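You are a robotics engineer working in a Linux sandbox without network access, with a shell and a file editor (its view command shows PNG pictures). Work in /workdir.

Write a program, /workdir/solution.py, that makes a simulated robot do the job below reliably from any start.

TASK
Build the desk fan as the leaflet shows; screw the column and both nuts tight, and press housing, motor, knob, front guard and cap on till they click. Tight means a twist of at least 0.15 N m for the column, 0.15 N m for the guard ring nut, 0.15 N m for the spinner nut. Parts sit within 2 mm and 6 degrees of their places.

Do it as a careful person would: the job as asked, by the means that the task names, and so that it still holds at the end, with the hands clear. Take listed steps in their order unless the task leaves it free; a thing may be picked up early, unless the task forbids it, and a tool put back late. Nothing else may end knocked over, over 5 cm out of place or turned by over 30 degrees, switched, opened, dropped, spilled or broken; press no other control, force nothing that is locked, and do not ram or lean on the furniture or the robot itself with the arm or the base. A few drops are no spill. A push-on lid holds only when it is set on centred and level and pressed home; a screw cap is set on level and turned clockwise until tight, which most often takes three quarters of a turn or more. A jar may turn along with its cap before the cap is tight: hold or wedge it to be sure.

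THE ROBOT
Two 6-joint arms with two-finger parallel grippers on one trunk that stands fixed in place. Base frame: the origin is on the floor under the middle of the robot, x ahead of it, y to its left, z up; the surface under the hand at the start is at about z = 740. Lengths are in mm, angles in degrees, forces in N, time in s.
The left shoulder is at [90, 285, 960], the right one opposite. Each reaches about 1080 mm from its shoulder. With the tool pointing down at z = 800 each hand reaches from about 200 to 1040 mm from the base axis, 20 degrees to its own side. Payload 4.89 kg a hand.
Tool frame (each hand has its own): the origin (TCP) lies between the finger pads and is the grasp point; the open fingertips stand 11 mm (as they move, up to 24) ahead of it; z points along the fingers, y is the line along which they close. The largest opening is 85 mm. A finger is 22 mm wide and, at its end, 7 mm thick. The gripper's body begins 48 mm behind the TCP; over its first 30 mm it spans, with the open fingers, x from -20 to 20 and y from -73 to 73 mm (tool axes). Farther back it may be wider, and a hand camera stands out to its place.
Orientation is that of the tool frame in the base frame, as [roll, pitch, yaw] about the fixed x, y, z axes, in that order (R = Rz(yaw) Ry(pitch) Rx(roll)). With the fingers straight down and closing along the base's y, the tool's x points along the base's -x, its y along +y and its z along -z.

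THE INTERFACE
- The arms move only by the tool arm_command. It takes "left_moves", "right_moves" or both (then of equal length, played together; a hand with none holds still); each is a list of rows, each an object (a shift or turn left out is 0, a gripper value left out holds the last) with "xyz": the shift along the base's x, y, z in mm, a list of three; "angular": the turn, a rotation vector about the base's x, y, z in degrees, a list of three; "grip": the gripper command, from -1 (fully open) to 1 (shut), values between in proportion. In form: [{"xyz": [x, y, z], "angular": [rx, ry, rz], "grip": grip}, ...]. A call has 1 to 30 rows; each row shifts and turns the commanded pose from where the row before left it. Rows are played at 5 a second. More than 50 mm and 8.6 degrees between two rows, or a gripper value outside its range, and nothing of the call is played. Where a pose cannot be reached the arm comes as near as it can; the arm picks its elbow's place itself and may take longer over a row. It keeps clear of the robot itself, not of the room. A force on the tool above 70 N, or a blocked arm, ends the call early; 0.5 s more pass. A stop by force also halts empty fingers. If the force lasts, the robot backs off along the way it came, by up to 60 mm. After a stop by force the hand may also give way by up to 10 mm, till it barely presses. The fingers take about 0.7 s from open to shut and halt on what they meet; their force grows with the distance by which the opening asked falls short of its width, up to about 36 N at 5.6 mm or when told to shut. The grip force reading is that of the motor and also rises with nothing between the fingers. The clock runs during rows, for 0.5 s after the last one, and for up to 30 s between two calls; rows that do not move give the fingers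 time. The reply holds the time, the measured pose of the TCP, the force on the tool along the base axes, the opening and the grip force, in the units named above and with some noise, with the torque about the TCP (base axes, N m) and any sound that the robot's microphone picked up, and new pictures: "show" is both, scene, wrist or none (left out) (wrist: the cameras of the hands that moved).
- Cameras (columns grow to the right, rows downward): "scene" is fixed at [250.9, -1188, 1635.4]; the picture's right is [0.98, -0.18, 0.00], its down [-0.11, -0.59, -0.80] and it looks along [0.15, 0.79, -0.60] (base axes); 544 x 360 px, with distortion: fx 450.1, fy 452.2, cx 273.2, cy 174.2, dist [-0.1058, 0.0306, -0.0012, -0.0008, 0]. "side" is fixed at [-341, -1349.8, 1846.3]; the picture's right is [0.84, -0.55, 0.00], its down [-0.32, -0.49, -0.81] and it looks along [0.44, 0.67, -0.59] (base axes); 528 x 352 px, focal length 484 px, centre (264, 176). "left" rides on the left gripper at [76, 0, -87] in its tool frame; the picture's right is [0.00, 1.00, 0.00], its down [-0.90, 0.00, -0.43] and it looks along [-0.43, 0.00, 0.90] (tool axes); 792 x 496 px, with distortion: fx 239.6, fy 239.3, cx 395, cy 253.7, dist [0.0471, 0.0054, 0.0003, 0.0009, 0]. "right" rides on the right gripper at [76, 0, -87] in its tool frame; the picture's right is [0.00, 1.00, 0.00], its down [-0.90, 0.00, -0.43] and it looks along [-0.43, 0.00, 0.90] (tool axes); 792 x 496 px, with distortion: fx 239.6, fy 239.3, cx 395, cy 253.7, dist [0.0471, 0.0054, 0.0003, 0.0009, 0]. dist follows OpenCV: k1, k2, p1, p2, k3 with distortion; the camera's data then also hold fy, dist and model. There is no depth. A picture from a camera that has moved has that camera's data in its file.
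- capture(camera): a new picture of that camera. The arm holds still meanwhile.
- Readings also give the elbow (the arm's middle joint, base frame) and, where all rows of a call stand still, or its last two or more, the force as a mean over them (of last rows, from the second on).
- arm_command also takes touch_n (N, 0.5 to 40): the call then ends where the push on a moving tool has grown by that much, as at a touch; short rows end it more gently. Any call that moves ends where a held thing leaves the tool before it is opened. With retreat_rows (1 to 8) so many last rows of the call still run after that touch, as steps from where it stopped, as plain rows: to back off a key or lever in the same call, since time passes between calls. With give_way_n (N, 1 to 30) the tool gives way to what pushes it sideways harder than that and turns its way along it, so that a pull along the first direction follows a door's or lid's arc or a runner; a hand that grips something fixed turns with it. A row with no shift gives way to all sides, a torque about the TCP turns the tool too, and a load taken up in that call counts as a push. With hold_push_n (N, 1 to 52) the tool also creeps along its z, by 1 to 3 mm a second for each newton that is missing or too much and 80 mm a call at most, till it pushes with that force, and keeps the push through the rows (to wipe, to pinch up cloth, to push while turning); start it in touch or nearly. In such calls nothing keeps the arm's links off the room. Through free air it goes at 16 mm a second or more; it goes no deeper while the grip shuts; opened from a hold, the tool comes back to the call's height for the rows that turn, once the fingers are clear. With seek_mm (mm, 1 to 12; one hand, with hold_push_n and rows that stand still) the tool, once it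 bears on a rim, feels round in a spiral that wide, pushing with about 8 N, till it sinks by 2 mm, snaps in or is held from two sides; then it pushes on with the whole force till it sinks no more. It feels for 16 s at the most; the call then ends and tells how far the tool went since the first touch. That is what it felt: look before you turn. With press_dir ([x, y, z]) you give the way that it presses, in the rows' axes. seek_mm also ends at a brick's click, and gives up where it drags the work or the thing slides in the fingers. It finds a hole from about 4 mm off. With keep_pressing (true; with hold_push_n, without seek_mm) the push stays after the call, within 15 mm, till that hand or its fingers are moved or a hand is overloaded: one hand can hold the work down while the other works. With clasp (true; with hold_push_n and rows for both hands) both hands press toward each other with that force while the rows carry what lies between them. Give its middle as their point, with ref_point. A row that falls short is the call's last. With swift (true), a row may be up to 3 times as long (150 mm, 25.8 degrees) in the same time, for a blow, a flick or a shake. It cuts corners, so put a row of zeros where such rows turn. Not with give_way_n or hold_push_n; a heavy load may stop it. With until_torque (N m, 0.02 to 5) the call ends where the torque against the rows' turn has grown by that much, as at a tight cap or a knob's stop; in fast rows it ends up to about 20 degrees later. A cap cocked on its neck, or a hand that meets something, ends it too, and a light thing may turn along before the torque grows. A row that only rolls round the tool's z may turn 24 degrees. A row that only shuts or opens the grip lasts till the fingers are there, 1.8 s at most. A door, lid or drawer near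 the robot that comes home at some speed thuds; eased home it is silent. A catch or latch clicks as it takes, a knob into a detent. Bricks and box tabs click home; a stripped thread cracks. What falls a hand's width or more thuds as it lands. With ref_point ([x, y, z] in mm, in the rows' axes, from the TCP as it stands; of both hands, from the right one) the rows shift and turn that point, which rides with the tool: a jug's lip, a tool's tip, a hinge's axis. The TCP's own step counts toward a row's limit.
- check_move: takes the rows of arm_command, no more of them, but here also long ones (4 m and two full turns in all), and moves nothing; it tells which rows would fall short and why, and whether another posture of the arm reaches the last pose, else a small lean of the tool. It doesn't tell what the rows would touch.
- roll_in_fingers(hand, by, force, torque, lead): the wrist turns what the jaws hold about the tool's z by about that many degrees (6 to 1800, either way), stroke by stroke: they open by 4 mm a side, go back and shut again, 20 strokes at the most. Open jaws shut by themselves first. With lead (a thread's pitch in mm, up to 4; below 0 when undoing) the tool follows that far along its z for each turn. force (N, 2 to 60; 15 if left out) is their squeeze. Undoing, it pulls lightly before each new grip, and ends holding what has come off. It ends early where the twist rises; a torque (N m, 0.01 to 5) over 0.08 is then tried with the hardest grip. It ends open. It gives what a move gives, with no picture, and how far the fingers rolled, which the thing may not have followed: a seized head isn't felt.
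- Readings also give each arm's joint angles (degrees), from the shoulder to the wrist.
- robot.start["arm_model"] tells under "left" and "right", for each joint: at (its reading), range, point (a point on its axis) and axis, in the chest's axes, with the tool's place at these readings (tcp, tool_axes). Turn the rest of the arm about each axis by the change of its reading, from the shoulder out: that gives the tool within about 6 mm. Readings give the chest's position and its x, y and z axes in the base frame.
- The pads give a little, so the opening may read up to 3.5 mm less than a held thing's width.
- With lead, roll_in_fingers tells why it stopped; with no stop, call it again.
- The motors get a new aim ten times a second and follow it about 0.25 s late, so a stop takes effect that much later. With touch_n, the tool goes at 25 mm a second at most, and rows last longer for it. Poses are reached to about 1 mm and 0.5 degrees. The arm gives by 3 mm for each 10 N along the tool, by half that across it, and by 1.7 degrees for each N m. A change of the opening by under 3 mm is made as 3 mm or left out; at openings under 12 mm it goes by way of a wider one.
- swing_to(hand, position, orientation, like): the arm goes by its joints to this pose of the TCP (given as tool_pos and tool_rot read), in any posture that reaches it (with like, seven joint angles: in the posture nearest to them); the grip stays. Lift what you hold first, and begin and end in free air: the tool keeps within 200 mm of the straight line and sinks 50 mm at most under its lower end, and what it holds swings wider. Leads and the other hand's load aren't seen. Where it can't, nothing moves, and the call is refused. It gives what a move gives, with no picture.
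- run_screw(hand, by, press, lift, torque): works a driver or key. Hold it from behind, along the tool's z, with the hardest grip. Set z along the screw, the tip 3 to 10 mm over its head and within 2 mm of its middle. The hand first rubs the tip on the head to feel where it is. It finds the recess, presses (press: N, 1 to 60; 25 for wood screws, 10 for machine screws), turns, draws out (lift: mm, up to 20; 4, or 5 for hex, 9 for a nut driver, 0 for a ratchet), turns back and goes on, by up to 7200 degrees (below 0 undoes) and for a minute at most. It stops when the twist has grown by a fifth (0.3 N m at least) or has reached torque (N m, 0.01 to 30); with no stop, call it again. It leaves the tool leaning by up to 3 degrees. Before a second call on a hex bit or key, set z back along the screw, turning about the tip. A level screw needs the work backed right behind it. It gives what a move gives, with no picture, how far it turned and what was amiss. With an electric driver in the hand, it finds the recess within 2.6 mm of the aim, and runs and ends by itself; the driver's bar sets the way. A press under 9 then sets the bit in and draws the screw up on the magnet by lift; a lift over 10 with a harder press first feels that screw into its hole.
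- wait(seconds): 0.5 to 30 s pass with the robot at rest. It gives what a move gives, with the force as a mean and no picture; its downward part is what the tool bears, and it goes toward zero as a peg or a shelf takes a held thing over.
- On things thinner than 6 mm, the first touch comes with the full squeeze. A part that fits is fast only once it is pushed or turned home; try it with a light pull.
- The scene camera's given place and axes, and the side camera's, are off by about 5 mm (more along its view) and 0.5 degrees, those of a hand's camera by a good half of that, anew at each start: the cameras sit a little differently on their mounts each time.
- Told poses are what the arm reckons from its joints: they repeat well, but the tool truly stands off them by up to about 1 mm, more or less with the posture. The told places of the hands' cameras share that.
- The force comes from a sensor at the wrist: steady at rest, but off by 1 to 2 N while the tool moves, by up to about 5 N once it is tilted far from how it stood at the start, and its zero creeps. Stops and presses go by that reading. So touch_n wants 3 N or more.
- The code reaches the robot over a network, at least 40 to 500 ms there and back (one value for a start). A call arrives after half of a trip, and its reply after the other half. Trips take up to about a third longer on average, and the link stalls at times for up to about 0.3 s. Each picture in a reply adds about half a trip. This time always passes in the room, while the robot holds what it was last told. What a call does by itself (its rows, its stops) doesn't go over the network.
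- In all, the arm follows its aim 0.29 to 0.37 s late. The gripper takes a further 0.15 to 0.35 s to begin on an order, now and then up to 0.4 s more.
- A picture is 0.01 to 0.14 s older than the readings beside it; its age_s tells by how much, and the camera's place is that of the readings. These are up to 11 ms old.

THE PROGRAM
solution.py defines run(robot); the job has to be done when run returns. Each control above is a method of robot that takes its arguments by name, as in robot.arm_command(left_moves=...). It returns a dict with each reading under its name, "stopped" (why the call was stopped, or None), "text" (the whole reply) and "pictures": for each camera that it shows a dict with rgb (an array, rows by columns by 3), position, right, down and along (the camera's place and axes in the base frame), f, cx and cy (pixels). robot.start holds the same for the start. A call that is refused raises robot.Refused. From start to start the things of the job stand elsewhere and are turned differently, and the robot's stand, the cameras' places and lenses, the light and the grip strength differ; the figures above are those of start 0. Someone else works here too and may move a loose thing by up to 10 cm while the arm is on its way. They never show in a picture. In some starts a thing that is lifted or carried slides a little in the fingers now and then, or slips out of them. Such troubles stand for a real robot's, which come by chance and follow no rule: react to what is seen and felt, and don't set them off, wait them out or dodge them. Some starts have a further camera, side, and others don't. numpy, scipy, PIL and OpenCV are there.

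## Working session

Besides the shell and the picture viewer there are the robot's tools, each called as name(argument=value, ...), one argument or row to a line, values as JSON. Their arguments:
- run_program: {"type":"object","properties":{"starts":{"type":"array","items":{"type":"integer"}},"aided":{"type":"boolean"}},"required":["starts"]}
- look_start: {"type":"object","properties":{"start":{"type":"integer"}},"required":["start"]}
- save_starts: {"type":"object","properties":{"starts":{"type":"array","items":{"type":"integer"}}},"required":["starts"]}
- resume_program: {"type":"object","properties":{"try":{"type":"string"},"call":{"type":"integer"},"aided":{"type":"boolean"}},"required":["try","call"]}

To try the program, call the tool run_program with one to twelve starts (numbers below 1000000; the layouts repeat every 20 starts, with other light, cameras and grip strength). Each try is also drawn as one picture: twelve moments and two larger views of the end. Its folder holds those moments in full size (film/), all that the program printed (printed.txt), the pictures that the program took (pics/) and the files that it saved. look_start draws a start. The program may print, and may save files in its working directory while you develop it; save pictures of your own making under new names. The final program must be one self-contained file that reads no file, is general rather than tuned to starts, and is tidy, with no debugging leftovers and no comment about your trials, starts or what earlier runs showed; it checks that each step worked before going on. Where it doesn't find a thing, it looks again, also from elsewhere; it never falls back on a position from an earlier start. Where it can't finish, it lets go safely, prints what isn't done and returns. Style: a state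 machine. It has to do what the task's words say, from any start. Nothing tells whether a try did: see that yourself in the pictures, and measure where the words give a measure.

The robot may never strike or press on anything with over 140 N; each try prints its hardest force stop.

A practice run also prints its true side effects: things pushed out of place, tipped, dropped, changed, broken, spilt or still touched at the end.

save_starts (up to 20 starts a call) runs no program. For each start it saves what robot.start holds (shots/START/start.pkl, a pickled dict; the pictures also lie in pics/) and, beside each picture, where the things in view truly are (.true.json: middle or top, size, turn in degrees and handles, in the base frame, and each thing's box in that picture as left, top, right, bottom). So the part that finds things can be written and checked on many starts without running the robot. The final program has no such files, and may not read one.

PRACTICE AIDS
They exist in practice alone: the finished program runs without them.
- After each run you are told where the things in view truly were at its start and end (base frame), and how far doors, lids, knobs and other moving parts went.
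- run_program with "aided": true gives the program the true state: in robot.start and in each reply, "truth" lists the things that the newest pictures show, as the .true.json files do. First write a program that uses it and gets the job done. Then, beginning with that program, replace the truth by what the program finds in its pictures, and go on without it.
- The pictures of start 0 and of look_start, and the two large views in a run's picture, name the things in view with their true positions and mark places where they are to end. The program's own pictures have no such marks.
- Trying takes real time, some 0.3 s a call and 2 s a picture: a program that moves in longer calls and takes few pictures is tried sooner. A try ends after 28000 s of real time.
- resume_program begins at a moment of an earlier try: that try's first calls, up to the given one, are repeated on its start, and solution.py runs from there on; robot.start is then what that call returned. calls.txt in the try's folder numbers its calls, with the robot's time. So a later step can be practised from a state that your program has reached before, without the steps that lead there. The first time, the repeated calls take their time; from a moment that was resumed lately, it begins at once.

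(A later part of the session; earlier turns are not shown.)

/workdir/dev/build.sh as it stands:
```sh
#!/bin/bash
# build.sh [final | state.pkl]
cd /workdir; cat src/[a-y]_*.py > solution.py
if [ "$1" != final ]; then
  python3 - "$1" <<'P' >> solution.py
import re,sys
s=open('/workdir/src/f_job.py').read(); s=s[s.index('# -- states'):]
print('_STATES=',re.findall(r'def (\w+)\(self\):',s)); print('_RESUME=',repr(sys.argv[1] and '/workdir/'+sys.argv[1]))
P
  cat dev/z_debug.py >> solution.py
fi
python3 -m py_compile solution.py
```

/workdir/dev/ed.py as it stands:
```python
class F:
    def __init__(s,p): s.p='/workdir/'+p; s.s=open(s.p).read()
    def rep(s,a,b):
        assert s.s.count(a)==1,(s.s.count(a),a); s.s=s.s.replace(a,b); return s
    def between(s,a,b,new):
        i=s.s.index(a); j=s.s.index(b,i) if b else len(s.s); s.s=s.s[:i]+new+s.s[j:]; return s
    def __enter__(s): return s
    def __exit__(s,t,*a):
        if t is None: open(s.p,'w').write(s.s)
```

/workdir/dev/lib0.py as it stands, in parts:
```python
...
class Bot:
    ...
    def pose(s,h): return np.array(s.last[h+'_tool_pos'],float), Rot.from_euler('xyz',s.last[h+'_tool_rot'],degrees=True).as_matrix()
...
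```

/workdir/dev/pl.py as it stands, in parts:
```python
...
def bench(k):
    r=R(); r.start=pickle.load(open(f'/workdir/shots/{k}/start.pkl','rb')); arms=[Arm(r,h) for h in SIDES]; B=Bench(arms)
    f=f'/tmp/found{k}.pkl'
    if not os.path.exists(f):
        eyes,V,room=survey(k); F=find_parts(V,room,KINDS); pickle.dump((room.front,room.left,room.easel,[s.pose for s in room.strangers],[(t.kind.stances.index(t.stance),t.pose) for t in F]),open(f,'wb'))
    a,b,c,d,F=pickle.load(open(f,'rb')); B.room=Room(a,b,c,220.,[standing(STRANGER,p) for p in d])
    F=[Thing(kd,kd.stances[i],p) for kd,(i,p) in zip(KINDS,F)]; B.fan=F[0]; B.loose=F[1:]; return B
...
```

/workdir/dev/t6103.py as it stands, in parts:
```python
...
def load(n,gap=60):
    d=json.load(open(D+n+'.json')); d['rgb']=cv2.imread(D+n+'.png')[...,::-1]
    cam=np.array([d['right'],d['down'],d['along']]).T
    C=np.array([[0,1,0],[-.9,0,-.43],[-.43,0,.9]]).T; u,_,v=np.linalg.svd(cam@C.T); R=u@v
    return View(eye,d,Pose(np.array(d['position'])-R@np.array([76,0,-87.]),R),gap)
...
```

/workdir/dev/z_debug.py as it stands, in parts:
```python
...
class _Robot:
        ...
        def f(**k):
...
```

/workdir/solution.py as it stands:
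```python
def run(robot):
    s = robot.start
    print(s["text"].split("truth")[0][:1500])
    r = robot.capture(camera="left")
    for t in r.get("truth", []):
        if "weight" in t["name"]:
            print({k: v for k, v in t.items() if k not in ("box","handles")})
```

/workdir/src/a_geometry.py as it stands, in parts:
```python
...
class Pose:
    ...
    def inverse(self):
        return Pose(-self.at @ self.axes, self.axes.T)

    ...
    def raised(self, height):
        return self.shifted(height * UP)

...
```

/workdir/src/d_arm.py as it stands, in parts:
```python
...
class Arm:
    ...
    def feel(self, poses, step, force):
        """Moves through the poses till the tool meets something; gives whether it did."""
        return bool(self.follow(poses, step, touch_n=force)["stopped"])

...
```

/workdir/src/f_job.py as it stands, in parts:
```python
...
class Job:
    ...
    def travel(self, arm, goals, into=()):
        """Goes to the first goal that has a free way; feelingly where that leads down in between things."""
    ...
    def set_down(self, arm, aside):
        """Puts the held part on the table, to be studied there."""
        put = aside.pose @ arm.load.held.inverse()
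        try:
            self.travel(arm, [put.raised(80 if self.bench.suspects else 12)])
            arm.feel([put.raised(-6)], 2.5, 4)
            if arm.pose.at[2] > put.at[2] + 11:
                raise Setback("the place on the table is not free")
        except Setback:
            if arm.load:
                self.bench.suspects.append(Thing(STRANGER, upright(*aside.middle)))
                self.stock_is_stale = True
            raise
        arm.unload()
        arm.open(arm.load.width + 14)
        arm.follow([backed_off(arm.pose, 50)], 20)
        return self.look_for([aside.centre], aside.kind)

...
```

View /workdir/runs/084_start7713/film.png

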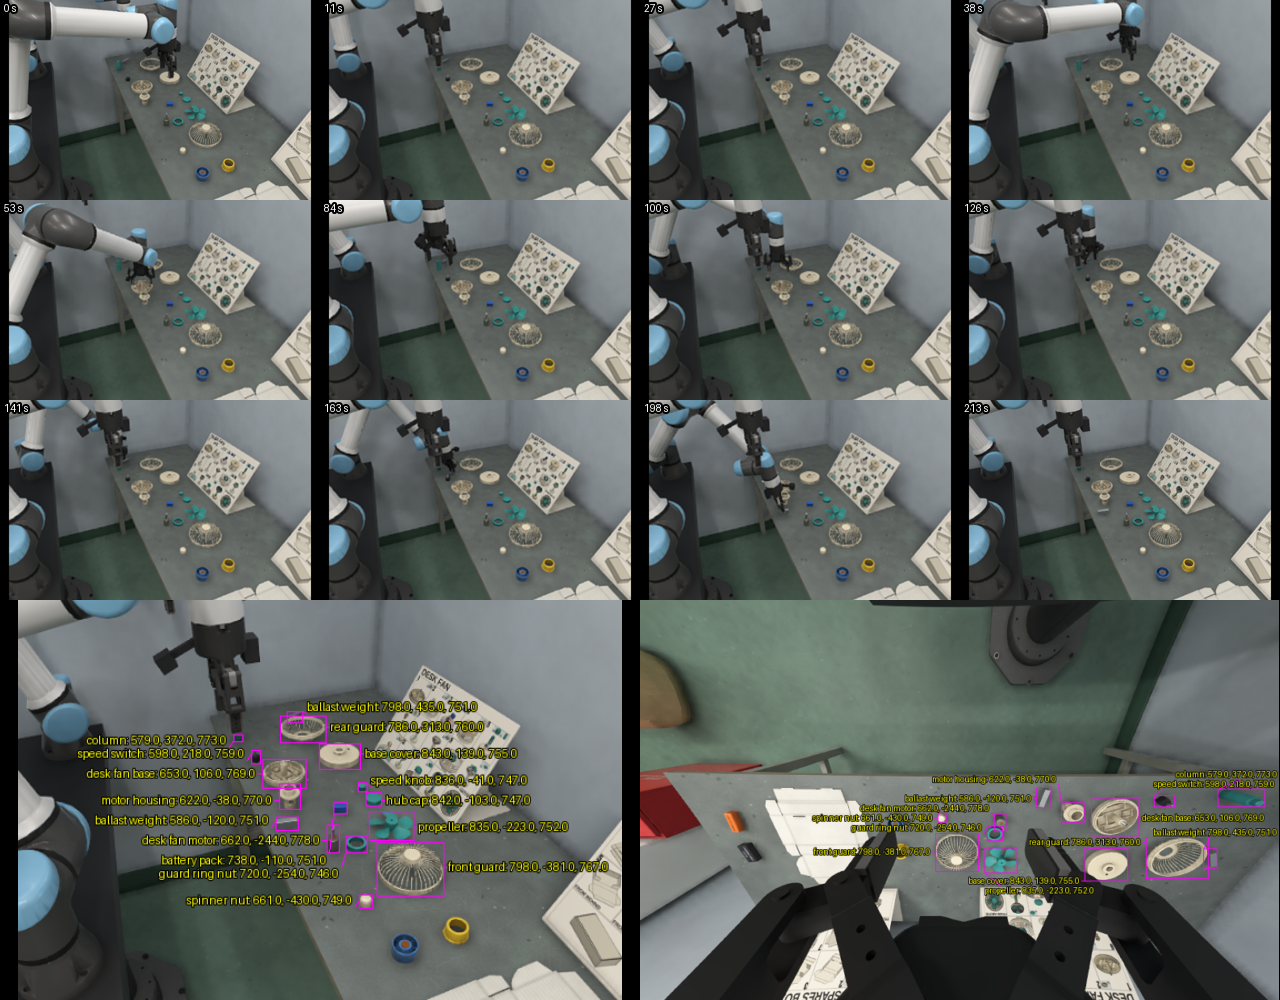

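resume_program(
  try="084_start7713",
  call=68,
  aided=true,
)

```text
start 7713: the program ran to its end; ended at 152 s after 1 calls; force stops 0; side effects: df weight0 is still touched; picture: runs/085_start7713/film.png
truly, at the start (base frame, mm): desk fan base middle [653.0, 106.0, 769.0], turned -158.0 degrees; ballast weight middle [645.0, 453.0, 751.0], turned 120.0 degrees; ballast weight middle [798.0, 435.0, 751.0], turned 118.0 degrees; battery pack middle [738.0, -110.0, 751.0], turned -19.0 degrees; speed switch middle [598.0, 218.0, 759.0], turned -43.0 degrees; base cover middle [843.0, 139.0, 755.0], turned 104.0 degrees; rear guard middle [786.0, 313.0, 760.0], turned -88.0 degrees; propeller middle [835.0, -223.0, 752.0], turned -86.0 degrees; column middle [579.0, 372.0, 773.0], turned -100.0 degrees; speed knob middle [836.0, -41.0, 747.0], turned -56.0 degrees; motor housing middle [622.0, -38.0, 770.0], turned -87.0 degrees; desk fan motor middle [662.0, -244.0, 778.0], turned -91.0 degrees; guard ring nut middle [720.0, -254.0, 746.0], turned -8.0 degrees; spinner nut middle [661.0, -430.0, 749.0], turned -78.0 degrees; front guard middle [798.0, -381.0, 767.0], turned -92.0 degrees; hub cap middle [842.0, -103.0, 747.0], turned -100.0 degrees
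truly, at the end (base frame, mm): desk fan base middle [653.0, 106.0, 769.0], turned -158.0 degrees; ballast weight middle [666.0, 380.0, 751.0], turned 120.0 degrees; ballast weight middle [798.0, 435.0, 751.0], turned 118.0 degrees; battery pack middle [738.0, -110.0, 751.0], turned -19.0 degrees; speed switch middle [598.0, 218.0, 759.0], turned -43.0 degrees; base cover middle [843.0, 139.0, 755.0], turned 104.0 degrees; rear guard middle [786.0, 313.0, 760.0], turned -88.0 degrees; propeller middle [835.0, -223.0, 752.0], turned -86.0 degrees; column middle [579.0, 372.0, 773.0], turned -100.0 degrees; speed knob middle [836.0, -41.0, 747.0], turned -56.0 degrees; motor housing middle [622.0, -38.0, 770.0], turned -87.0 degrees; desk fan motor middle [662.0, -244.0, 778.0], turned -91.0 degrees; guard ring nut middle [720.0, -254.0, 746.0], turned -8.0 degrees; spinner nut middle [661.0, -430.0, 749.0], turned -78.0 degrees; front guard middle [798.0, -381.0, 767.0], turned -92.0 degrees; hub cap middle [842.0, -103.0, 747.0], turned -100.0 degrees
time: 152.1
left_tool_pos: [660.9, 377.3, 782.8]
left_tool_rot: [-180.0, -13.7, 30.2]
left_force: [-0.2, 0.7, 0.3]
left_wrist_torque: [-0.04, -0.07, -0.03]
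left_finger_gap: 16.0
left_grasp_force: 30.7
left_joint angles: [-6.6, 31.7, 0.0, 114.4, 158.7, 95.4, -157.0]
left_elbow: [283.0, 438.9, 1322.0]
right_tool_pos: [428.9, -369.6, 1198.9]
right_tool_rot: [-179.6, -0.1, 179.9]
right_force: [-0.4, 0.2, -0.1]
right_wrist_torque: [-0.03, -0.05, 0.0]
right_finger_gap: 85.3
right_grasp_force: 0.0
right_joint angles: [-13.0, -18.6, 0.0, 97.1, 78.4, 90.4, -13.0]
right_elbow: [-71.0, -383.1, 1362.9]
left joints allow a turn about the tool's z of: [10.0, -330.0]
chest position: [0.1, -0.1, 960.0]
chest axes: [[1.0, 0.0, 0.0], [0.0, 1.0, 0.0], [0.0, 0.0, 1.0]]
stopped in row 3 (left hand): the force on the tool changed by as much as was asked; the commanded pose now lies on the row's line, as far along as the tool got
{'name': 'ballast weight', 'centre': [666.0, 380.0, 751.0], 'size': [16.0, 56.0, 22.0], 'yaw': 120.0, 'tilt': 1, 'foot_top_z': [740.0, 762.0]}
{'name': 'ballast weight', 'centre': [798.0, 435.0, 751.0], 'size': [16.0, 56.0, 22.0], 'yaw': 118.0, 'tilt': 0, 'foot_top_z': [740.0, 762.0]}
```

resume_program(
  try="084_start7713",
  call=64,
  aided=true,
)

```text
start 7713: the program ran to its end; ended at 146 s after 1 calls; force stops 0; side effects: none; picture: runs/086_start7713/film.png
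truly, at the start (base frame, mm): desk fan base middle [653.0, 106.0, 769.0], turned -158.0 degrees; ballast weight middle [645.0, 453.0, 751.0], turned 120.0 degrees; ballast weight middle [798.0, 435.0, 751.0], turned 118.0 degrees; battery pack middle [738.0, -110.0, 751.0], turned -19.0 degrees; speed switch middle [598.0, 218.0, 759.0], turned -43.0 degrees; base cover middle [843.0, 139.0, 755.0], turned 104.0 degrees; rear guard middle [786.0, 313.0, 760.0], turned -88.0 degrees; propeller middle [835.0, -223.0, 752.0], turned -86.0 degrees; column middle [579.0, 372.0, 773.0], turned -100.0 degrees; speed knob middle [836.0, -41.0, 747.0], turned -56.0 degrees; motor housing middle [622.0, -38.0, 770.0], turned -87.0 degrees; desk fan motor middle [662.0, -244.0, 778.0], turned -91.0 degrees; guard ring nut middle [720.0, -254.0, 746.0], turned -8.0 degrees; spinner nut middle [661.0, -430.0, 749.0], turned -78.0 degrees; front guard middle [798.0, -381.0, 767.0], turned -92.0 degrees; hub cap middle [842.0, -103.0, 747.0], turned -100.0 degrees
truly, at the end (base frame, mm): desk fan base middle [653.0, 106.0, 769.0], turned -158.0 degrees; ballast weight middle [645.0, 453.0, 751.0], turned 120.0 degrees; ballast weight middle [798.0, 435.0, 751.0], turned 118.0 degrees; battery pack middle [738.0, -110.0, 751.0], turned -19.0 degrees; speed switch middle [598.0, 218.0, 759.0], turned -43.0 degrees; base cover middle [843.0, 139.0, 755.0], turned 104.0 degrees; rear guard middle [786.0, 313.0, 760.0], turned -88.0 degrees; propeller middle [835.0, -223.0, 752.0], turned -86.0 degrees; column middle [579.0, 372.0, 773.0], turned -100.0 degrees; speed knob middle [836.0, -41.0, 747.0], turned -56.0 degrees; motor housing middle [622.0, -38.0, 770.0], turned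 -87.0 degrees; desk fan motor middle [662.0, -244.0, 778.0], turned -91.0 degrees; guard ring nut middle [720.0, -254.0, 746.0], turned -8.0 degrees; spinner nut middle [661.0, -430.0, 749.0], turned -78.0 degrees; front guard middle [798.0, -381.0, 767.0], turned -92.0 degrees; hub cap middle [842.0, -103.0, 747.0], turned -100.0 degrees
time: 145.3
left_tool_pos: [633.7, 445.6, 806.4]
left_tool_rot: [-179.7, -14.0, 30.1]
left_force: [0.2, 0.1, 0.2]
left_wrist_torque: [-0.01, 0.04, -0.01]
left_finger_gap: 32.3
left_grasp_force: 0.0
left_joint angles: [-14.3, 26.2, 0.0, 119.4, 159.1, 94.1, -164.7]
left_elbow: [244.0, 459.9, 1341.0]
right_tool_pos: [428.9, -369.7, 1198.9]
right_tool_rot: [-179.7, -0.1, 179.9]
right_force: [-0.3, 0.2, 0.0]
right_wrist_torque: [-0.04, -0.03, -0.01]
right_finger_gap: 85.3
right_grasp_force: 0.0
right_joint angles: [-13.0, -18.7, 0.0, 97.1, 78.4, 90.4, -13.0]
right_elbow: [-71.0, -382.1, 1362.9]
left joints allow a turn about the tool's z of: [10.0, -340.0]
chest position: [0.1, -0.2, 960.0]
chest axes: [[1.0, 0.0, 0.0], [0.0, 1.0, 0.0001], [0.0, -0.0001, 1.0]]
{'name': 'ballast weight', 'centre': [645.0, 453.0, 751.0], 'size': [16.0, 56.0, 22.0], 'yaw': 120.0, 'tilt': 0, 'foot_top_z': [740.0, 762.0]}
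{'name': 'ballast weight', 'centre': [798.0, 435.0, 751.0], 'size': [16.0, 56.0, 22.0], 'yaw': 118.0, 'tilt': 0, 'foot_top_z': [740.0, 762.0]}
```

```bash
cd /workdir/dev && python3 - <<'E'
from ed import F
with F('src/f_job.py') as f:
    f.rep('''        """Puts the held part on the table, to be studied there."""
        put = aside.pose @ arm.load.held.inverse()
        try:
            self.travel(arm, [put.raised(80 if self.bench.suspects else 12)])
            arm.feel([put.raised(-6)], 2.5, 4)
            if arm.pose.at[2] > put.at[2] + 11:
''','''        """Puts the held part on the table, to be studied there.

        After a place that seemed taken it comes from higher up, and allows for a part that hangs low in the fingers.
        """
        put = aside.pose @ arm.load.held.inverse()
        hover, early = (80, 25) if self.bench.suspects else (12, 11)
        try:
            self.travel(arm, [put.raised(hover)])
            arm.feel([put.raised(-6)], 2.5, 4)
            if arm.pose.at[2] > put.at[2] + early:
''')
E
./build.sh
```

```text
(no output)
```

run_program(
  starts=[7713,7508,7611,7407,7305,6103,5407,5816,6206,6918],
  aided=true,
)

```text
start 7713: the program ran to its end; ended at 1402 s after 694 calls; force stops 0; side effects: none; picture: runs/087_start7713/film.png
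truly, at the start (base frame, mm): desk fan base middle [653.0, 106.0, 769.0], turned -158.0 degrees; ballast weight middle [645.0, 453.0, 751.0], turned 120.0 degrees; ballast weight middle [798.0, 435.0, 751.0], turned 118.0 degrees; battery pack middle [738.0, -110.0, 751.0], turned -19.0 degrees; speed switch middle [598.0, 218.0, 759.0], turned -43.0 degrees; base cover middle [843.0, 139.0, 755.0], turned 104.0 degrees; rear guard middle [786.0, 313.0, 760.0], turned -88.0 degrees; propeller middle [835.0, -223.0, 752.0], turned -86.0 degrees; column middle [579.0, 372.0, 773.0], turned -100.0 degrees; speed knob middle [836.0, -41.0, 747.0], turned -56.0 degrees; motor housing middle [622.0, -38.0, 770.0], turned -87.0 degrees; desk fan motor middle [662.0, -244.0, 778.0], turned -91.0 degrees; guard ring nut middle [720.0, -254.0, 746.0], turned -8.0 degrees; spinner nut middle [661.0, -430.0, 749.0], turned -78.0 degrees; front guard middle [798.0, -381.0, 767.0], turned -92.0 degrees; hub cap middle [842.0, -103.0, 747.0], turned -100.0 degrees
truly, at the end (base frame, mm): desk fan base middle [656.0, 108.0, 769.0], turned -150.0 degrees; ballast weight middle [629.0, 91.0, 755.0], turned -150.0 degrees; ballast weight middle [684.0, 123.0, 755.0], turned -149.0 degrees; battery pack middle [672.0, 79.0, 755.0], turned -150.0 degrees; speed switch middle [638.0, 139.0, 763.0], turned 30.0 degrees; base cover middle [656.0, 108.0, 769.0], turned -150.0 degrees; rear guard middle [657.0, 108.0, 904.0], turned -114.0 degrees; propeller middle [658.0, 108.0, 924.0], turned -70.0 degrees; column middle [656.0, 108.0, 817.0], turned -137.0 degrees; speed knob middle [638.0, 139.0, 782.0], turned -73.0 degrees; motor housing middle [656.0, 108.0, 869.0], turned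 -76.0 degrees; desk fan motor middle [656.0, 108.0, 910.0], turned -52.0 degrees; guard ring nut middle [656.0, 108.0, 893.0], turned 7.0 degrees; spinner nut middle [656.0, 108.0, 945.0], turned -75.0 degrees; front guard middle [657.0, 108.0, 945.0], turned -56.0 degrees; hub cap middle [657.0, 108.0, 970.0], turned -101.0 degrees
insert: the rear guard does not go into its seat
carry: the propeller slipped out of the fingers
pick: the fingers did not close on the hub cap
the fan is built

start 7508: the program ran to its end; ended at 1154 s after 583 calls; force stops 0; side effects: none; picture: runs/087_start7508/film.png
truly, at the start (base frame, mm): desk fan base middle [745.0, 35.0, 769.0], turned -90.0 degrees; ballast weight middle [628.0, 190.0, 751.0], turned -100.0 degrees; ballast weight middle [640.0, 138.0, 751.0], turned -94.0 degrees; battery pack middle [651.0, 338.0, 751.0], turned 93.0 degrees; speed switch middle [567.0, 149.0, 759.0], turned -32.0 degrees; base cover middle [810.0, 196.0, 755.0], turned -97.0 degrees; rear guard middle [789.0, 388.0, 760.0], turned 177.0 degrees; propeller middle [832.0, -143.0, 752.0], turned 117.0 degrees; column middle [652.0, 399.0, 773.0], turned -91.0 degrees; speed knob middle [845.0, 64.0, 747.0], turned -97.0 degrees; motor housing middle [621.0, 26.0, 770.0], turned 116.0 degrees; desk fan motor middle [688.0, -166.0, 778.0], turned -90.0 degrees; guard ring nut middle [661.0, -261.0, 746.0], turned -66.0 degrees; spinner nut middle [600.0, -350.0, 749.0], turned -61.0 degrees; front guard middle [802.0, -322.0, 767.0], turned -78.0 degrees; hub cap middle [870.0, -7.0, 747.0], turned -142.0 degrees
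truly, at the end (base frame, mm): desk fan base middle [747.0, 34.0, 769.0], turned -91.0 degrees; ballast weight middle [747.0, 66.0, 755.0], turned -91.0 degrees; ballast weight middle [746.0, 2.0, 755.0], turned 89.0 degrees; battery pack middle [780.0, 33.0, 755.0], turned 90.0 degrees; speed switch middle [711.0, 34.0, 763.0], turned 89.0 degrees; base cover middle [747.0, 34.0, 769.0], turned -91.0 degrees; rear guard middle [747.0, 33.0, 904.0], turned 142.0 degrees; propeller middle [745.0, 34.0, 924.0], turned 114.0 degrees; column middle [747.0, 34.0, 817.0], turned -141.0 degrees; speed knob middle [711.0, 34.0, 782.0], turned -128.0 degrees; motor housing middle [747.0, 34.0, 869.0], turned 109.0 degrees; desk fan motor middle [747.0, 34.0, 910.0], turned -88.0 degrees; guard ring nut middle [747.0, 34.0, 893.0], turned -67.0 degrees; spinner nut middle [747.0, 34.0, 945.0], turned -64.0 degrees; front guard middle [747.0, 33.0, 945.0], turned -47.0 degrees; hub cap middle [747.0, 33.0, 970.0], turned -102.0 degrees
carry: the rear guard slipped out of the fingers
the fan is built

start 7611: the program ran to its end; ended at 1117 s after 593 calls; force stops 0; side effects: none; picture: runs/087_start7611/film.png
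truly, at the start (base frame, mm): desk fan base middle [745.0, -30.0, 769.0], turned 0.0 degrees; ballast weight middle [590.0, -32.0, 751.0], turned 144.0 degrees; ballast weight middle [927.0, 29.0, 751.0], turned 47.0 degrees; battery pack middle [651.0, 337.0, 751.0], turned -178.0 degrees; speed switch middle [732.0, 74.0, 759.0], turned 159.0 degrees; base cover middle [857.0, 147.0, 755.0], turned -14.0 degrees; rear guard middle [914.0, 323.0, 760.0], turned 100.0 degrees; propeller middle [866.0, -177.0, 752.0], turned -83.0 degrees; column middle [596.0, 360.0, 773.0], turned -58.0 degrees; speed knob middle [841.0, 3.0, 747.0], turned -91.0 degrees; motor housing middle [625.0, -115.0, 770.0], turned -78.0 degrees; desk fan motor middle [688.0, -237.0, 778.0], turned -70.0 degrees; guard ring nut middle [646.0, -318.0, 746.0], turned -122.0 degrees; spinner nut middle [656.0, -415.0, 749.0], turned -90.0 degrees; front guard middle [787.0, -401.0, 767.0], turned -83.0 degrees; hub cap middle [905.0, -60.0, 747.0], turned 20.0 degrees
truly, at the end (base frame, mm): desk fan base middle [747.0, -32.0, 769.0], turned 6.0 degrees; ballast weight middle [778.0, -29.0, 755.0], turned 6.0 degrees; ballast weight middle [716.0, -36.0, 755.0], turned -174.0 degrees; battery pack middle [744.0, 0.0, 755.0], turned -174.0 degrees; speed switch middle [751.0, -68.0, 763.0], turned 6.0 degrees; base cover middle [747.0, -32.0, 769.0], turned 6.0 degrees; rear guard middle [748.0, -33.0, 904.0], turned 82.0 degrees; propeller middle [749.0, -33.0, 924.0], turned -82.0 degrees; column middle [747.0, -32.0, 817.0], turned -102.0 degrees; speed knob middle [751.0, -68.0, 782.0], turned -70.0 degrees; motor housing middle [747.0, -32.0, 869.0], turned -73.0 degrees; desk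 fan motor middle [747.0, -32.0, 910.0], turned -51.0 degrees; guard ring nut middle [747.0, -32.0, 893.0], turned -119.0 degrees; front guard middle [748.0, -33.0, 945.0], turned -51.0 degrees; hub cap middle [748.0, -33.0, 970.0], turned 86.0 degrees
the fan is built

start 7407: the program ran to its end; ended at 1145 s after 576 calls; force stops 0; side effects: none; picture: runs/087_start7407/film.png
truly, at the start (base frame, mm): desk fan base middle [607.0, 19.0, 769.0], turned -130.0 degrees; ballast weight middle [609.0, 305.0, 751.0], turned 65.0 degrees; ballast weight middle [599.0, 411.0, 751.0], turned 179.0 degrees; battery pack middle [824.0, 428.0, 751.0], turned 111.0 degrees; speed switch middle [675.0, 137.0, 759.0], turned 148.0 degrees; base cover middle [821.0, 109.0, 755.0], turned -90.0 degrees; rear guard middle [814.0, 311.0, 760.0], turned -90.0 degrees; propeller middle [789.0, -189.0, 752.0], turned -178.0 degrees; column middle [678.0, 398.0, 754.0], turned 177.0 degrees; speed knob middle [872.0, 10.0, 747.0], turned 2.0 degrees; motor housing middle [635.0, -117.0, 770.0], turned -102.0 degrees; desk fan motor middle [621.0, -249.0, 778.0], turned -115.0 degrees; guard ring nut middle [683.0, -263.0, 746.0], turned -90.0 degrees; spinner nut middle [642.0, -377.0, 749.0], turned 138.0 degrees; front guard middle [879.0, -358.0, 767.0], turned -71.0 degrees; hub cap middle [759.0, -82.0, 747.0], turned 38.0 degrees
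truly, at the end (base frame, mm): desk fan base middle [609.0, 20.0, 769.0], turned -123.0 degrees; ballast weight middle [627.0, 46.0, 755.0], turned 56.0 degrees; ballast weight middle [592.0, -7.0, 755.0], turned 57.0 degrees; battery pack middle [637.0, 1.0, 755.0], turned -123.0 degrees; speed switch middle [579.0, 39.0, 763.0], turned -124.0 degrees; base cover middle [609.0, 19.0, 769.0], turned -124.0 degrees; rear guard middle [609.0, 19.0, 904.0], turned -114.0 degrees; propeller middle [609.0, 18.0, 924.0], turned -169.0 degrees; column middle [609.0, 20.0, 817.0], turned -145.0 degrees; speed knob middle [579.0, 39.0, 782.0], turned 57.0 degrees; motor housing middle [609.0, 20.0, 869.0], turned -78.0 degrees; desk fan motor middle [609.0, 20.0, 910.0], turned -88.0 degrees; guard ring nut middle [609.0, 20.0, 893.0], turned -86.0 degrees; spinner nut middle [609.0, 20.0, 945.0], turned 122.0 degrees; front guard middle [609.0, 19.0, 945.0], turned -35.0 degrees; hub cap middle [609.0, 19.0, 970.0], turned 44.0 degrees
verify: the propeller does not show in its seat
verify: the spinner nut does not show in its seat
the fan is built

start 7305: the program ran to its end; ended at 1338 s after 681 calls; force stops 0; side effects: none; picture: runs/087_start7305/film.png
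truly, at the start (base frame, mm): desk fan base middle [584.0, 37.0, 769.0], turned 31.0 degrees; ballast weight middle [746.0, 101.0, 751.0], turned -128.0 degrees; ballast weight middle [667.0, 170.0, 751.0], turned 15.0 degrees; battery pack middle [607.0, 205.0, 751.0], turned -136.0 degrees; speed switch middle [783.0, -79.0, 759.0], turned -25.0 degrees; base cover middle [853.0, 151.0, 755.0], turned 0.0 degrees; rear guard middle [822.0, 364.0, 760.0], turned -106.0 degrees; propeller middle [836.0, -181.0, 752.0], turned -160.0 degrees; column middle [677.0, 356.0, 754.0], turned 53.0 degrees; speed knob middle [734.0, -72.0, 747.0], turned -54.0 degrees; motor housing middle [655.0, -104.0, 770.0], turned -161.0 degrees; desk fan motor middle [644.0, -246.0, 754.0], turned -34.0 degrees; guard ring nut middle [659.0, -329.0, 746.0], turned -38.0 degrees; spinner nut middle [787.0, -287.0, 749.0], turned -80.0 degrees; front guard middle [804.0, -404.0, 767.0], turned -82.0 degrees; hub cap middle [786.0, 7.0, 747.0], turned -101.0 degrees
truly, at the end (base frame, mm): desk fan base middle [588.0, 37.0, 769.0], turned 35.0 degrees; ballast weight middle [615.0, 54.0, 755.0], turned -145.0 degrees; ballast weight middle [563.0, 19.0, 755.0], turned -145.0 degrees; battery pack middle [570.0, 64.0, 755.0], turned -145.0 degrees; speed switch middle [609.0, 7.0, 763.0], turned -145.0 degrees; base cover middle [589.0, 37.0, 769.0], turned 33.0 degrees; rear guard middle [588.0, 37.0, 904.0], turned -128.0 degrees; propeller middle [588.0, 35.0, 924.0], turned -166.0 degrees; column middle [588.0, 37.0, 817.0], turned -161.0 degrees; speed knob middle [609.0, 7.0, 782.0], turned -95.0 degrees; motor housing middle [588.0, 37.0, 869.0], turned -146.0 degrees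; desk fan motor middle [588.0, 37.0, 910.0], turned 129.0 degrees; guard ring nut middle [588.0, 37.0, 893.0], turned -19.0 degrees; spinner nut middle [588.0, 37.0, 945.0], turned -81.0 degrees; front guard middle [588.0, 37.0, 945.0], turned -39.0 degrees; hub cap middle [588.0, 37.0, 970.0], turned -130.0 degrees
carry: the front guard slipped out of the fingers
the fan is built

start 6103: the program ran to its end; ended at 1403 s after 659 calls; force stops 0; side effects: none; picture: runs/087_start6103/film.png
truly, at the start (base frame, mm): desk fan base middle [549.0, 34.0, 769.0], turned -14.0 degrees; ballast weight middle [491.0, 219.0, 751.0], turned -168.0 degrees; ballast weight middle [635.0, 438.0, 751.0], turned 157.0 degrees; battery pack middle [678.0, 324.0, 751.0], turned -150.0 degrees; speed switch middle [542.0, 235.0, 759.0], turned -21.0 degrees; base cover middle [724.0, 126.0, 755.0], turned 175.0 degrees; rear guard middle [795.0, 337.0, 760.0], turned -94.0 degrees; propeller middle [743.0, -171.0, 752.0], turned -31.0 degrees; column middle [495.0, 374.0, 754.0], turned 150.0 degrees; speed knob middle [768.0, -14.0, 747.0], turned -102.0 degrees; motor housing middle [566.0, -141.0, 770.0], turned -84.0 degrees; desk fan motor middle [482.0, -163.0, 778.0], turned -53.0 degrees; guard ring nut middle [489.0, -327.0, 746.0], turned -151.0 degrees; spinner nut middle [518.0, -421.0, 749.0], turned -117.0 degrees; front guard middle [718.0, -402.0, 767.0], turned -117.0 degrees; hub cap middle [699.0, 18.0, 747.0], turned -94.0 degrees
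truly, at the end (base frame, mm): desk fan base middle [548.0, -37.0, 769.0], turned -12.0 degrees; ballast weight middle [580.0, -43.0, 755.0], turned 168.0 degrees; ballast weight middle [517.0, -30.0, 755.0], turned 168.0 degrees; battery pack middle [556.0, -4.0, 755.0], turned 168.0 degrees; speed switch middle [541.0, -72.0, 763.0], turned 168.0 degrees; base cover middle [549.0, -36.0, 769.0], turned -13.0 degrees; rear guard middle [548.0, -37.0, 904.0], turned -137.0 degrees; propeller middle [550.0, -35.0, 924.0], turned -32.0 degrees; column middle [548.0, -37.0, 817.0], turned -148.0 degrees; speed knob middle [541.0, -72.0, 782.0], turned -40.0 degrees; motor housing middle [548.0, -37.0, 869.0], turned -69.0 degrees; desk fan motor middle [548.0, -37.0, 910.0], turned -41.0 degrees; guard ring nut middle [548.0, -37.0, 893.0], turned -136.0 degrees; spinner nut middle [548.0, -37.0, 945.0], turned -115.0 degrees; front guard middle [548.0, -37.0, 945.0], turned -86.0 degrees; hub cap middle [548.0, -37.0, 970.0], turned -138.0 degrees
set_up: the fan's base is not where it was
the fan is built

start 5407: the program ran to its end; ended at 1384 s after 679 calls; force stops 0; side effects: none; picture: runs/087_start5407/film.png
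truly, at the start (base frame, mm): desk fan base middle [607.0, 19.0, 769.0], turned -130.0 degrees; ballast weight middle [609.0, 305.0, 751.0], turned 65.0 degrees; ballast weight middle [599.0, 411.0, 751.0], turned 179.0 degrees; battery pack middle [824.0, 428.0, 751.0], turned 111.0 degrees; speed switch middle [675.0, 137.0, 759.0], turned 148.0 degrees; base cover middle [821.0, 109.0, 755.0], turned -90.0 degrees; rear guard middle [814.0, 311.0, 760.0], turned -90.0 degrees; propeller middle [789.0, -189.0, 752.0], turned -178.0 degrees; column middle [678.0, 398.0, 754.0], turned 177.0 degrees; speed knob middle [872.0, 10.0, 747.0], turned 2.0 degrees; motor housing middle [635.0, -117.0, 770.0], turned -102.0 degrees; desk fan motor middle [621.0, -249.0, 778.0], turned -115.0 degrees; guard ring nut middle [683.0, -263.0, 746.0], turned -90.0 degrees; spinner nut middle [642.0, -377.0, 749.0], turned 138.0 degrees; front guard middle [879.0, -358.0, 767.0], turned -71.0 degrees; hub cap middle [759.0, -82.0, 747.0], turned 38.0 degrees
truly, at the end (base frame, mm): desk fan base middle [607.0, 16.0, 769.0], turned -129.0 degrees; ballast weight middle [628.0, 41.0, 755.0], turned 51.0 degrees; ballast weight middle [587.0, -9.0, 755.0], turned 51.0 degrees; battery pack middle [633.0, -5.0, 755.0], turned -130.0 degrees; speed switch middle [579.0, 39.0, 763.0], turned -129.0 degrees; base cover middle [608.0, 17.0, 769.0], turned -128.0 degrees; rear guard middle [608.0, 16.0, 904.0], turned -118.0 degrees; propeller middle [607.0, 14.0, 924.0], turned -180.0 degrees; column middle [607.0, 16.0, 817.0], turned -147.0 degrees; speed knob middle [579.0, 39.0, 782.0], turned 54.0 degrees; motor housing middle [608.0, 16.0, 869.0], turned -115.0 degrees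; desk fan motor middle [608.0, 16.0, 910.0], turned -91.0 degrees; guard ring nut middle [608.0, 16.0, 893.0], turned -73.0 degrees; spinner nut middle [608.0, 16.0, 945.0], turned 135.0 degrees; front guard middle [608.0, 16.0, 945.0], turned -42.0 degrees; hub cap middle [608.0, 16.0, 970.0], turned 52.0 degrees
inspect: the motor housing is not where it was
carry: the motor housing slipped out of the fingers
the fan is built

start 5816: the program ran to its end; ended at 1231 s after 614 calls; force stops 0; side effects: none; picture: runs/087_start5816/film.png
truly, at the start (base frame, mm): desk fan base middle [539.0, 90.0, 769.0], turned 114.0 degrees; ballast weight middle [716.0, 79.0, 751.0], turned -129.0 degrees; ballast weight middle [625.0, 369.0, 751.0], turned -30.0 degrees; battery pack middle [531.0, 388.0, 751.0], turned 102.0 degrees; speed switch middle [802.0, 242.0, 759.0], turned 154.0 degrees; base cover middle [618.0, 258.0, 755.0], turned 94.0 degrees; rear guard middle [804.0, 451.0, 760.0], turned -62.0 degrees; propeller middle [789.0, -80.0, 752.0], turned -80.0 degrees; column middle [615.0, 484.0, 754.0], turned -173.0 degrees; speed knob middle [854.0, 189.0, 747.0], turned -30.0 degrees; motor housing middle [648.0, -81.0, 770.0], turned -63.0 degrees; desk fan motor middle [532.0, -44.0, 778.0], turned -113.0 degrees; guard ring nut middle [555.0, -196.0, 746.0], turned -63.0 degrees; spinner nut middle [641.0, -283.0, 749.0], turned -53.0 degrees; front guard middle [827.0, -280.0, 767.0], turned -117.0 degrees; hub cap middle [732.0, 159.0, 747.0], turned -80.0 degrees
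truly, at the end (base frame, mm): desk fan base middle [542.0, 90.0, 769.0], turned 121.0 degrees; ballast weight middle [527.0, 118.0, 755.0], turned -59.0 degrees; ballast weight middle [559.0, 63.0, 755.0], turned 120.0 degrees; battery pack middle [514.0, 73.0, 755.0], turned -60.0 degrees; speed switch middle [573.0, 109.0, 763.0], turned 121.0 degrees; base cover middle [543.0, 90.0, 769.0], turned 122.0 degrees; rear guard middle [543.0, 90.0, 904.0], turned -86.0 degrees; propeller middle [544.0, 90.0, 924.0], turned -77.0 degrees; column middle [542.0, 90.0, 817.0], turned -146.0 degrees; speed knob middle [573.0, 109.0, 782.0], turned -75.0 degrees; motor housing middle [542.0, 90.0, 869.0], turned -37.0 degrees; desk fan motor middle [542.0, 90.0, 910.0], turned -100.0 degrees; guard ring nut middle [542.0, 90.0, 893.0], turned -61.0 degrees; spinner nut middle [542.0, 90.0, 945.0], turned -57.0 degrees; front guard middle [543.0, 90.0, 945.0], turned -76.0 degrees; hub cap middle [543.0, 90.0, 970.0], turned -95.0 degrees
inspect: the base cover is not where it was
carry: the front guard slipped out of the fingers
the fan is built

start 6206: the program ran to its end; ended at 1368 s after 648 calls; force stops 0; side effects: none; picture: runs/087_start6206/film.png
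truly, at the start (base frame, mm): desk fan base middle [718.0, -30.0, 769.0], turned -86.0 degrees; ballast weight middle [573.0, -5.0, 751.0], turned 53.0 degrees; ballast weight middle [643.0, 144.0, 751.0], turned 36.0 degrees; battery pack middle [666.0, 69.0, 751.0], turned -4.0 degrees; speed switch middle [636.0, 301.0, 759.0], turned -144.0 degrees; base cover middle [813.0, 152.0, 755.0], turned -71.0 degrees; rear guard middle [818.0, 344.0, 760.0], turned -86.0 degrees; propeller middle [816.0, -213.0, 752.0], turned 98.0 degrees; column middle [626.0, 235.0, 773.0], turned -50.0 degrees; speed knob middle [866.0, -12.0, 747.0], turned -53.0 degrees; motor housing middle [598.0, -82.0, 770.0], turned -108.0 degrees; desk fan motor middle [576.0, -218.0, 754.0], turned -69.0 degrees; guard ring nut middle [650.0, -258.0, 746.0], turned -115.0 degrees; spinner nut middle [653.0, -362.0, 749.0], turned -68.0 degrees; front guard middle [834.0, -391.0, 767.0], turned -95.0 degrees; hub cap middle [836.0, -100.0, 747.0], turned -68.0 degrees
truly, at the end (base frame, mm): desk fan base middle [723.0, -30.0, 769.0], turned -82.0 degrees; ballast weight middle [727.0, -61.0, 755.0], turned -82.0 degrees; ballast weight middle [719.0, 1.0, 755.0], turned -82.0 degrees; battery pack middle [756.0, -26.0, 755.0], turned -82.0 degrees; base cover middle [723.0, -30.0, 769.0], turned -82.0 degrees; rear guard middle [722.0, -29.0, 904.0], turned -112.0 degrees; propeller middle [721.0, -29.0, 924.0], turned 94.0 degrees; column middle [723.0, -30.0, 817.0], turned -96.0 degrees; speed knob middle [687.0, -35.0, 782.0], turned 1.0 degrees; motor housing middle [723.0, -30.0, 869.0], turned -104.0 degrees; desk fan motor middle [723.0, -30.0, 910.0], turned 154.0 degrees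; guard ring nut middle [723.0, -30.0, 893.0], turned -116.0 degrees; spinner nut middle [723.0, -30.0, 945.0], turned -82.0 degrees; front guard middle [722.0, -29.0, 945.0], turned -66.0 degrees; hub cap middle [722.0, -29.0, 970.0], turned -25.0 degrees
carry: the ballast weight slipped out of the fingers
inspect: the battery pack is not where it was
the fan is built

start 6918: the program ran to its end; ended at 1448 s after 625 calls; force stops 0; side effects: none; picture: runs/087_start6918/film.png
truly, at the start (base frame, mm): desk fan base middle [542.0, 57.0, 769.0], turned -47.0 degrees; ballast weight middle [545.0, 201.0, 751.0], turned -77.0 degrees; ballast weight middle [579.0, 261.0, 751.0], turned 21.0 degrees; battery pack middle [524.0, 267.0, 751.0], turned 179.0 degrees; speed switch middle [603.0, 457.0, 759.0], turned 26.0 degrees; base cover middle [725.0, 129.0, 755.0], turned -85.0 degrees; rear guard middle [731.0, 321.0, 760.0], turned 5.0 degrees; propeller middle [704.0, -156.0, 752.0], turned 101.0 degrees; column middle [550.0, 388.0, 754.0], turned 81.0 degrees; speed knob middle [712.0, -28.0, 747.0], turned -101.0 degrees; motor housing middle [536.0, -90.0, 770.0], turned 178.0 degrees; desk fan motor middle [572.0, -222.0, 754.0], turned -84.0 degrees; guard ring nut middle [481.0, -246.0, 746.0], turned -76.0 degrees; spinner nut middle [550.0, -324.0, 749.0], turned 171.0 degrees; front guard middle [754.0, -369.0, 767.0], turned -78.0 degrees; hub cap middle [784.0, -23.0, 747.0], turned -169.0 degrees
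truly, at the end (base frame, mm): desk fan base middle [547.0, 58.0, 769.0], turned -43.0 degrees; ballast weight middle [524.0, 80.0, 755.0], turned -43.0 degrees; ballast weight middle [570.0, 36.0, 755.0], turned -44.0 degrees; battery pack middle [570.0, 82.0, 755.0], turned 137.0 degrees; speed switch middle [522.0, 31.0, 763.0], turned 47.0 degrees; base cover middle [547.0, 57.0, 769.0], turned -42.0 degrees; rear guard middle [548.0, 57.0, 904.0], turned -8.0 degrees; propeller middle [545.0, 57.0, 924.0], turned 114.0 degrees; column middle [547.0, 58.0, 817.0], turned -148.0 degrees; speed knob middle [522.0, 31.0, 782.0], turned -70.0 degrees; motor housing middle [547.0, 58.0, 869.0], turned -166.0 degrees; desk fan motor middle [547.0, 58.0, 910.0], turned 115.0 degrees; guard ring nut middle [547.0, 58.0, 893.0], turned -52.0 degrees; spinner nut middle [547.0, 58.0, 945.0], turned -176.0 degrees; front guard middle [548.0, 57.0, 945.0], turned -34.0 degrees; hub cap middle [548.0, 57.0, 970.0], turned -153.0 degrees
the fan is built
```

```bash
cd /workdir && dev/build.sh final && cp solution.py dev/final_v7.py && diff dev/final_v6.py solution.py; grep -c "_log\|pickle" solution.py; for s in 7713 7407; do echo "== $s"; grep -v "tile_" runs/087_start$s/log.txt | cut -c1-190 | grep -B7 -A5 "SETBACK the fingers did not\|SETBACK the propeller does not\|SETBACK the spinner"; done
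```

```text
2115c2115,2118
<         """Puts the held part on the table, to be studied there."""
---
>         """Puts the held part on the table, to be studied there.
> 
>         After a place that seemed taken it comes from higher up, and allows for a part that hangs low in the fingers.
>         """
2116a2120
>         hover, early = (80, 25) if self.bench.suspects else (12, 11)
2118c2122
<             self.travel(arm, [put.raised(80 if self.bench.suspects else 12)])
---
>             self.travel(arm, [put.raised(hover)])
2120c2124
<             if arm.pose.at[2] > put.at[2] + 11:
---
>             if arm.pose.at[2] > put.at[2] + early:
0
== 7713
[14] inspect c633 t1291 real 704 
      c634 r 1x {} p[580.0, 99.6, 1030.0] r[-179.9, 0.1, 5.6] F[0.2, 0.3, -0.2] T[-0.03, 0.03, 0.0] g60.5
    v123 locate hub cap ok at [840.7, -102.9] yaw 0.0 moved 0.5 sup 0.98 sight 1.00 col 1.00/0.00 err [-1.3, 0.1, -0.5] tyaw -100.0 tilt 0 foot 740.0
[14] pick c636 t1297 real 706 right hub cap tilt 0 aside None
      c641 r 5x {'touch_n': 5} p[840.2, -102.3, 765.5] r[179.9, 0.4, -14.9] F[-0.2, 0.2, 0.5] T[-0.02, -0.02, 0.01] g60.5
      c642 r 1x {} p[840.2, -102.3, 765.4] r[179.9, 0.4, -15.0] F[-0.4, 0.3, 0.6] T[-0.03, -0.05, 0.01] g0.0
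      c643 r 1x {} p[840.2, -102.3, 765.4] r[179.9, 0.4, -15.0] F[-0.2, 0.2, 0.8] T[-0.02, -0.02, 0.0] g52.0
  SETBACK the fingers did not close on the hub cap
[14] recover c643 t1308 real 709 
      c645 r 1x {} p[840.2, -102.3, 765.4] r[179.9, 0.4, -15.0] F[0.1, 0.1, 0.7] T[-0.01, 0.02, 0.0] g52.0
[14] study c646 t1312 real 710 
      c647 r 1x {} p[840.3, -102.2, 805.8] r[179.9, 0.4, -14.9] F[-0.4, 0.2, -0.2] T[-0.03, -0.05, -0.02] g85.3
    case_128 hub cap 5 views spot [841.0, -103.0, 755.0] FOUND [783.0, -42.0, 746.0] t0 score 1.24 err [-1.1, 0.2, -0.5] tyaw -110.0 tilt 0 foot 740.0
== 7407
[11] carry c412 t822 real 475 
[11] insert c414 t827 real 478 
      c419 r 17x {'touch_n': 4} p[609.2, 18.5, 952.8] r[179.9, 0.2, 6.4] F[-0.4, -0.2, 0.4] T[-0.02, 0.0, 0.02] g29.6 stopped in row 16 (right hand): the force on the tool changed by as much
[11] release c419 t835 real 483 h 172.0 (start 172 home 172)
      c420 r 1x {} p[609.2, 18.5, 952.8] r[179.9, 0.2, 6.4] F[-0.1, -0.1, -0.2] T[0.0, 0.01, 0.02] g41.6
[11] verify c421 t838 real 484 
    v095 locate fan ok at [608.6, 18.4] yaw -128.5 moved 0.4 sup 0.61 sight 0.86 col 0.82/0.00 err [-0.4, 0.4, 75.0] tyaw -122.0 tilt 0 foot 740.0
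  SETBACK the propeller does not show in its seat
[11] recover c423 t840 real 485 
      c425 r 1x {} p[533.0, 10.1, 993.3] r[179.9, 0.2, 6.4] F[0.3, 0.1, 0.3] T[-0.02, 0.04, 0.0] g41.6
[11] study c426 t845 real 486 
      c427 r 1x {} p[533.3, 10.3, 1033.9] r[179.9, 0.2, 6.4] F[0.0, 0.3, 0.2] T[-0.06, 0.01, -0.01] g84.8
    case_100 propeller 5 views spot [609.0, 18.0, 927.0] FOUND [609.0, 19.0, 923.0] t1 score 1.03 err [-0.0, 1.8, -1.6] tyaw -151.0 tilt 0 foot 913.0
--
      c509 r 1x {} p[609.4, 18.9, 962.8] r[180.0, 0.0, 9.3] F[-0.1, -0.1, 0.4] T[-0.01, -0.01, 0.02] g25.2
      c510 r 30x {'hold_push_n': 8, 'until_torque': 0.24} p[609.4, 18.9, 962.8] r[-180.0, -0.1, 6.5] F[0.2, 0.5, 1.3] T[-0.09, -0.02, -0.12] g25.6 stopped in row 3 (right hand): the torque g
      c511 r 2x {'hold_push_n': 8} p[609.4, 19.0, 962.7] r[-180.0, -0.2, 0.5] F[-1.0, -0.7, 8.2] T[-0.09, 0.06, 0.26] g25.6
[12] release c511 t1035 real 599 h 196.4 (start 202 home 196)
      c514 r 1x {} p[609.4, 18.9, 962.8] r[-180.0, -0.2, 0.0] F[0.1, 0.4, 0.1] T[-0.08, 0.02, 0.01] g36.0
[12] verify c515 t1040 real 602 
    v105 locate fan ok at [609.3, 18.9] yaw 0.1 moved 1.0 sup 0.68 sight 0.84 col 1.00/0.05 err [0.3, -0.1, 78.0] tyaw -123.0 tilt 0 foot 740.0
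  SETBACK the spinner nut does not show in its seat
[12] recover c517 t1042 real 604 
      c519 r 1x {} p[532.0, 18.4, 1007.6] r[179.9, 0.2, 0.1] F[0.2, -0.2, 0.2] T[0.01, 0.05, 0.01] g36.0
[12] study c520 t1047 real 605 
      c521 r 1x {} p[532.1, 18.6, 1047.9] r[179.9, 0.2, 0.1] F[-0.1, 0.2, -0.5] T[-0.04, -0.01, -0.01] g85.2
    case_110 spinner nut 5 views spot [608.0, 19.0, 951.0] FOUND [609.0, 19.0, 945.0] t3 score 1.09 err [-0.0, 0.3, 0.2] tyaw 120.0 tilt 0 foot 936.0
```

```bash
cd /workdir && dev/build.sh final && cmp solution.py dev/final_v7.py && echo same && wc solution.py
```

```text
same
  2471  14857 126682 solution.py
```

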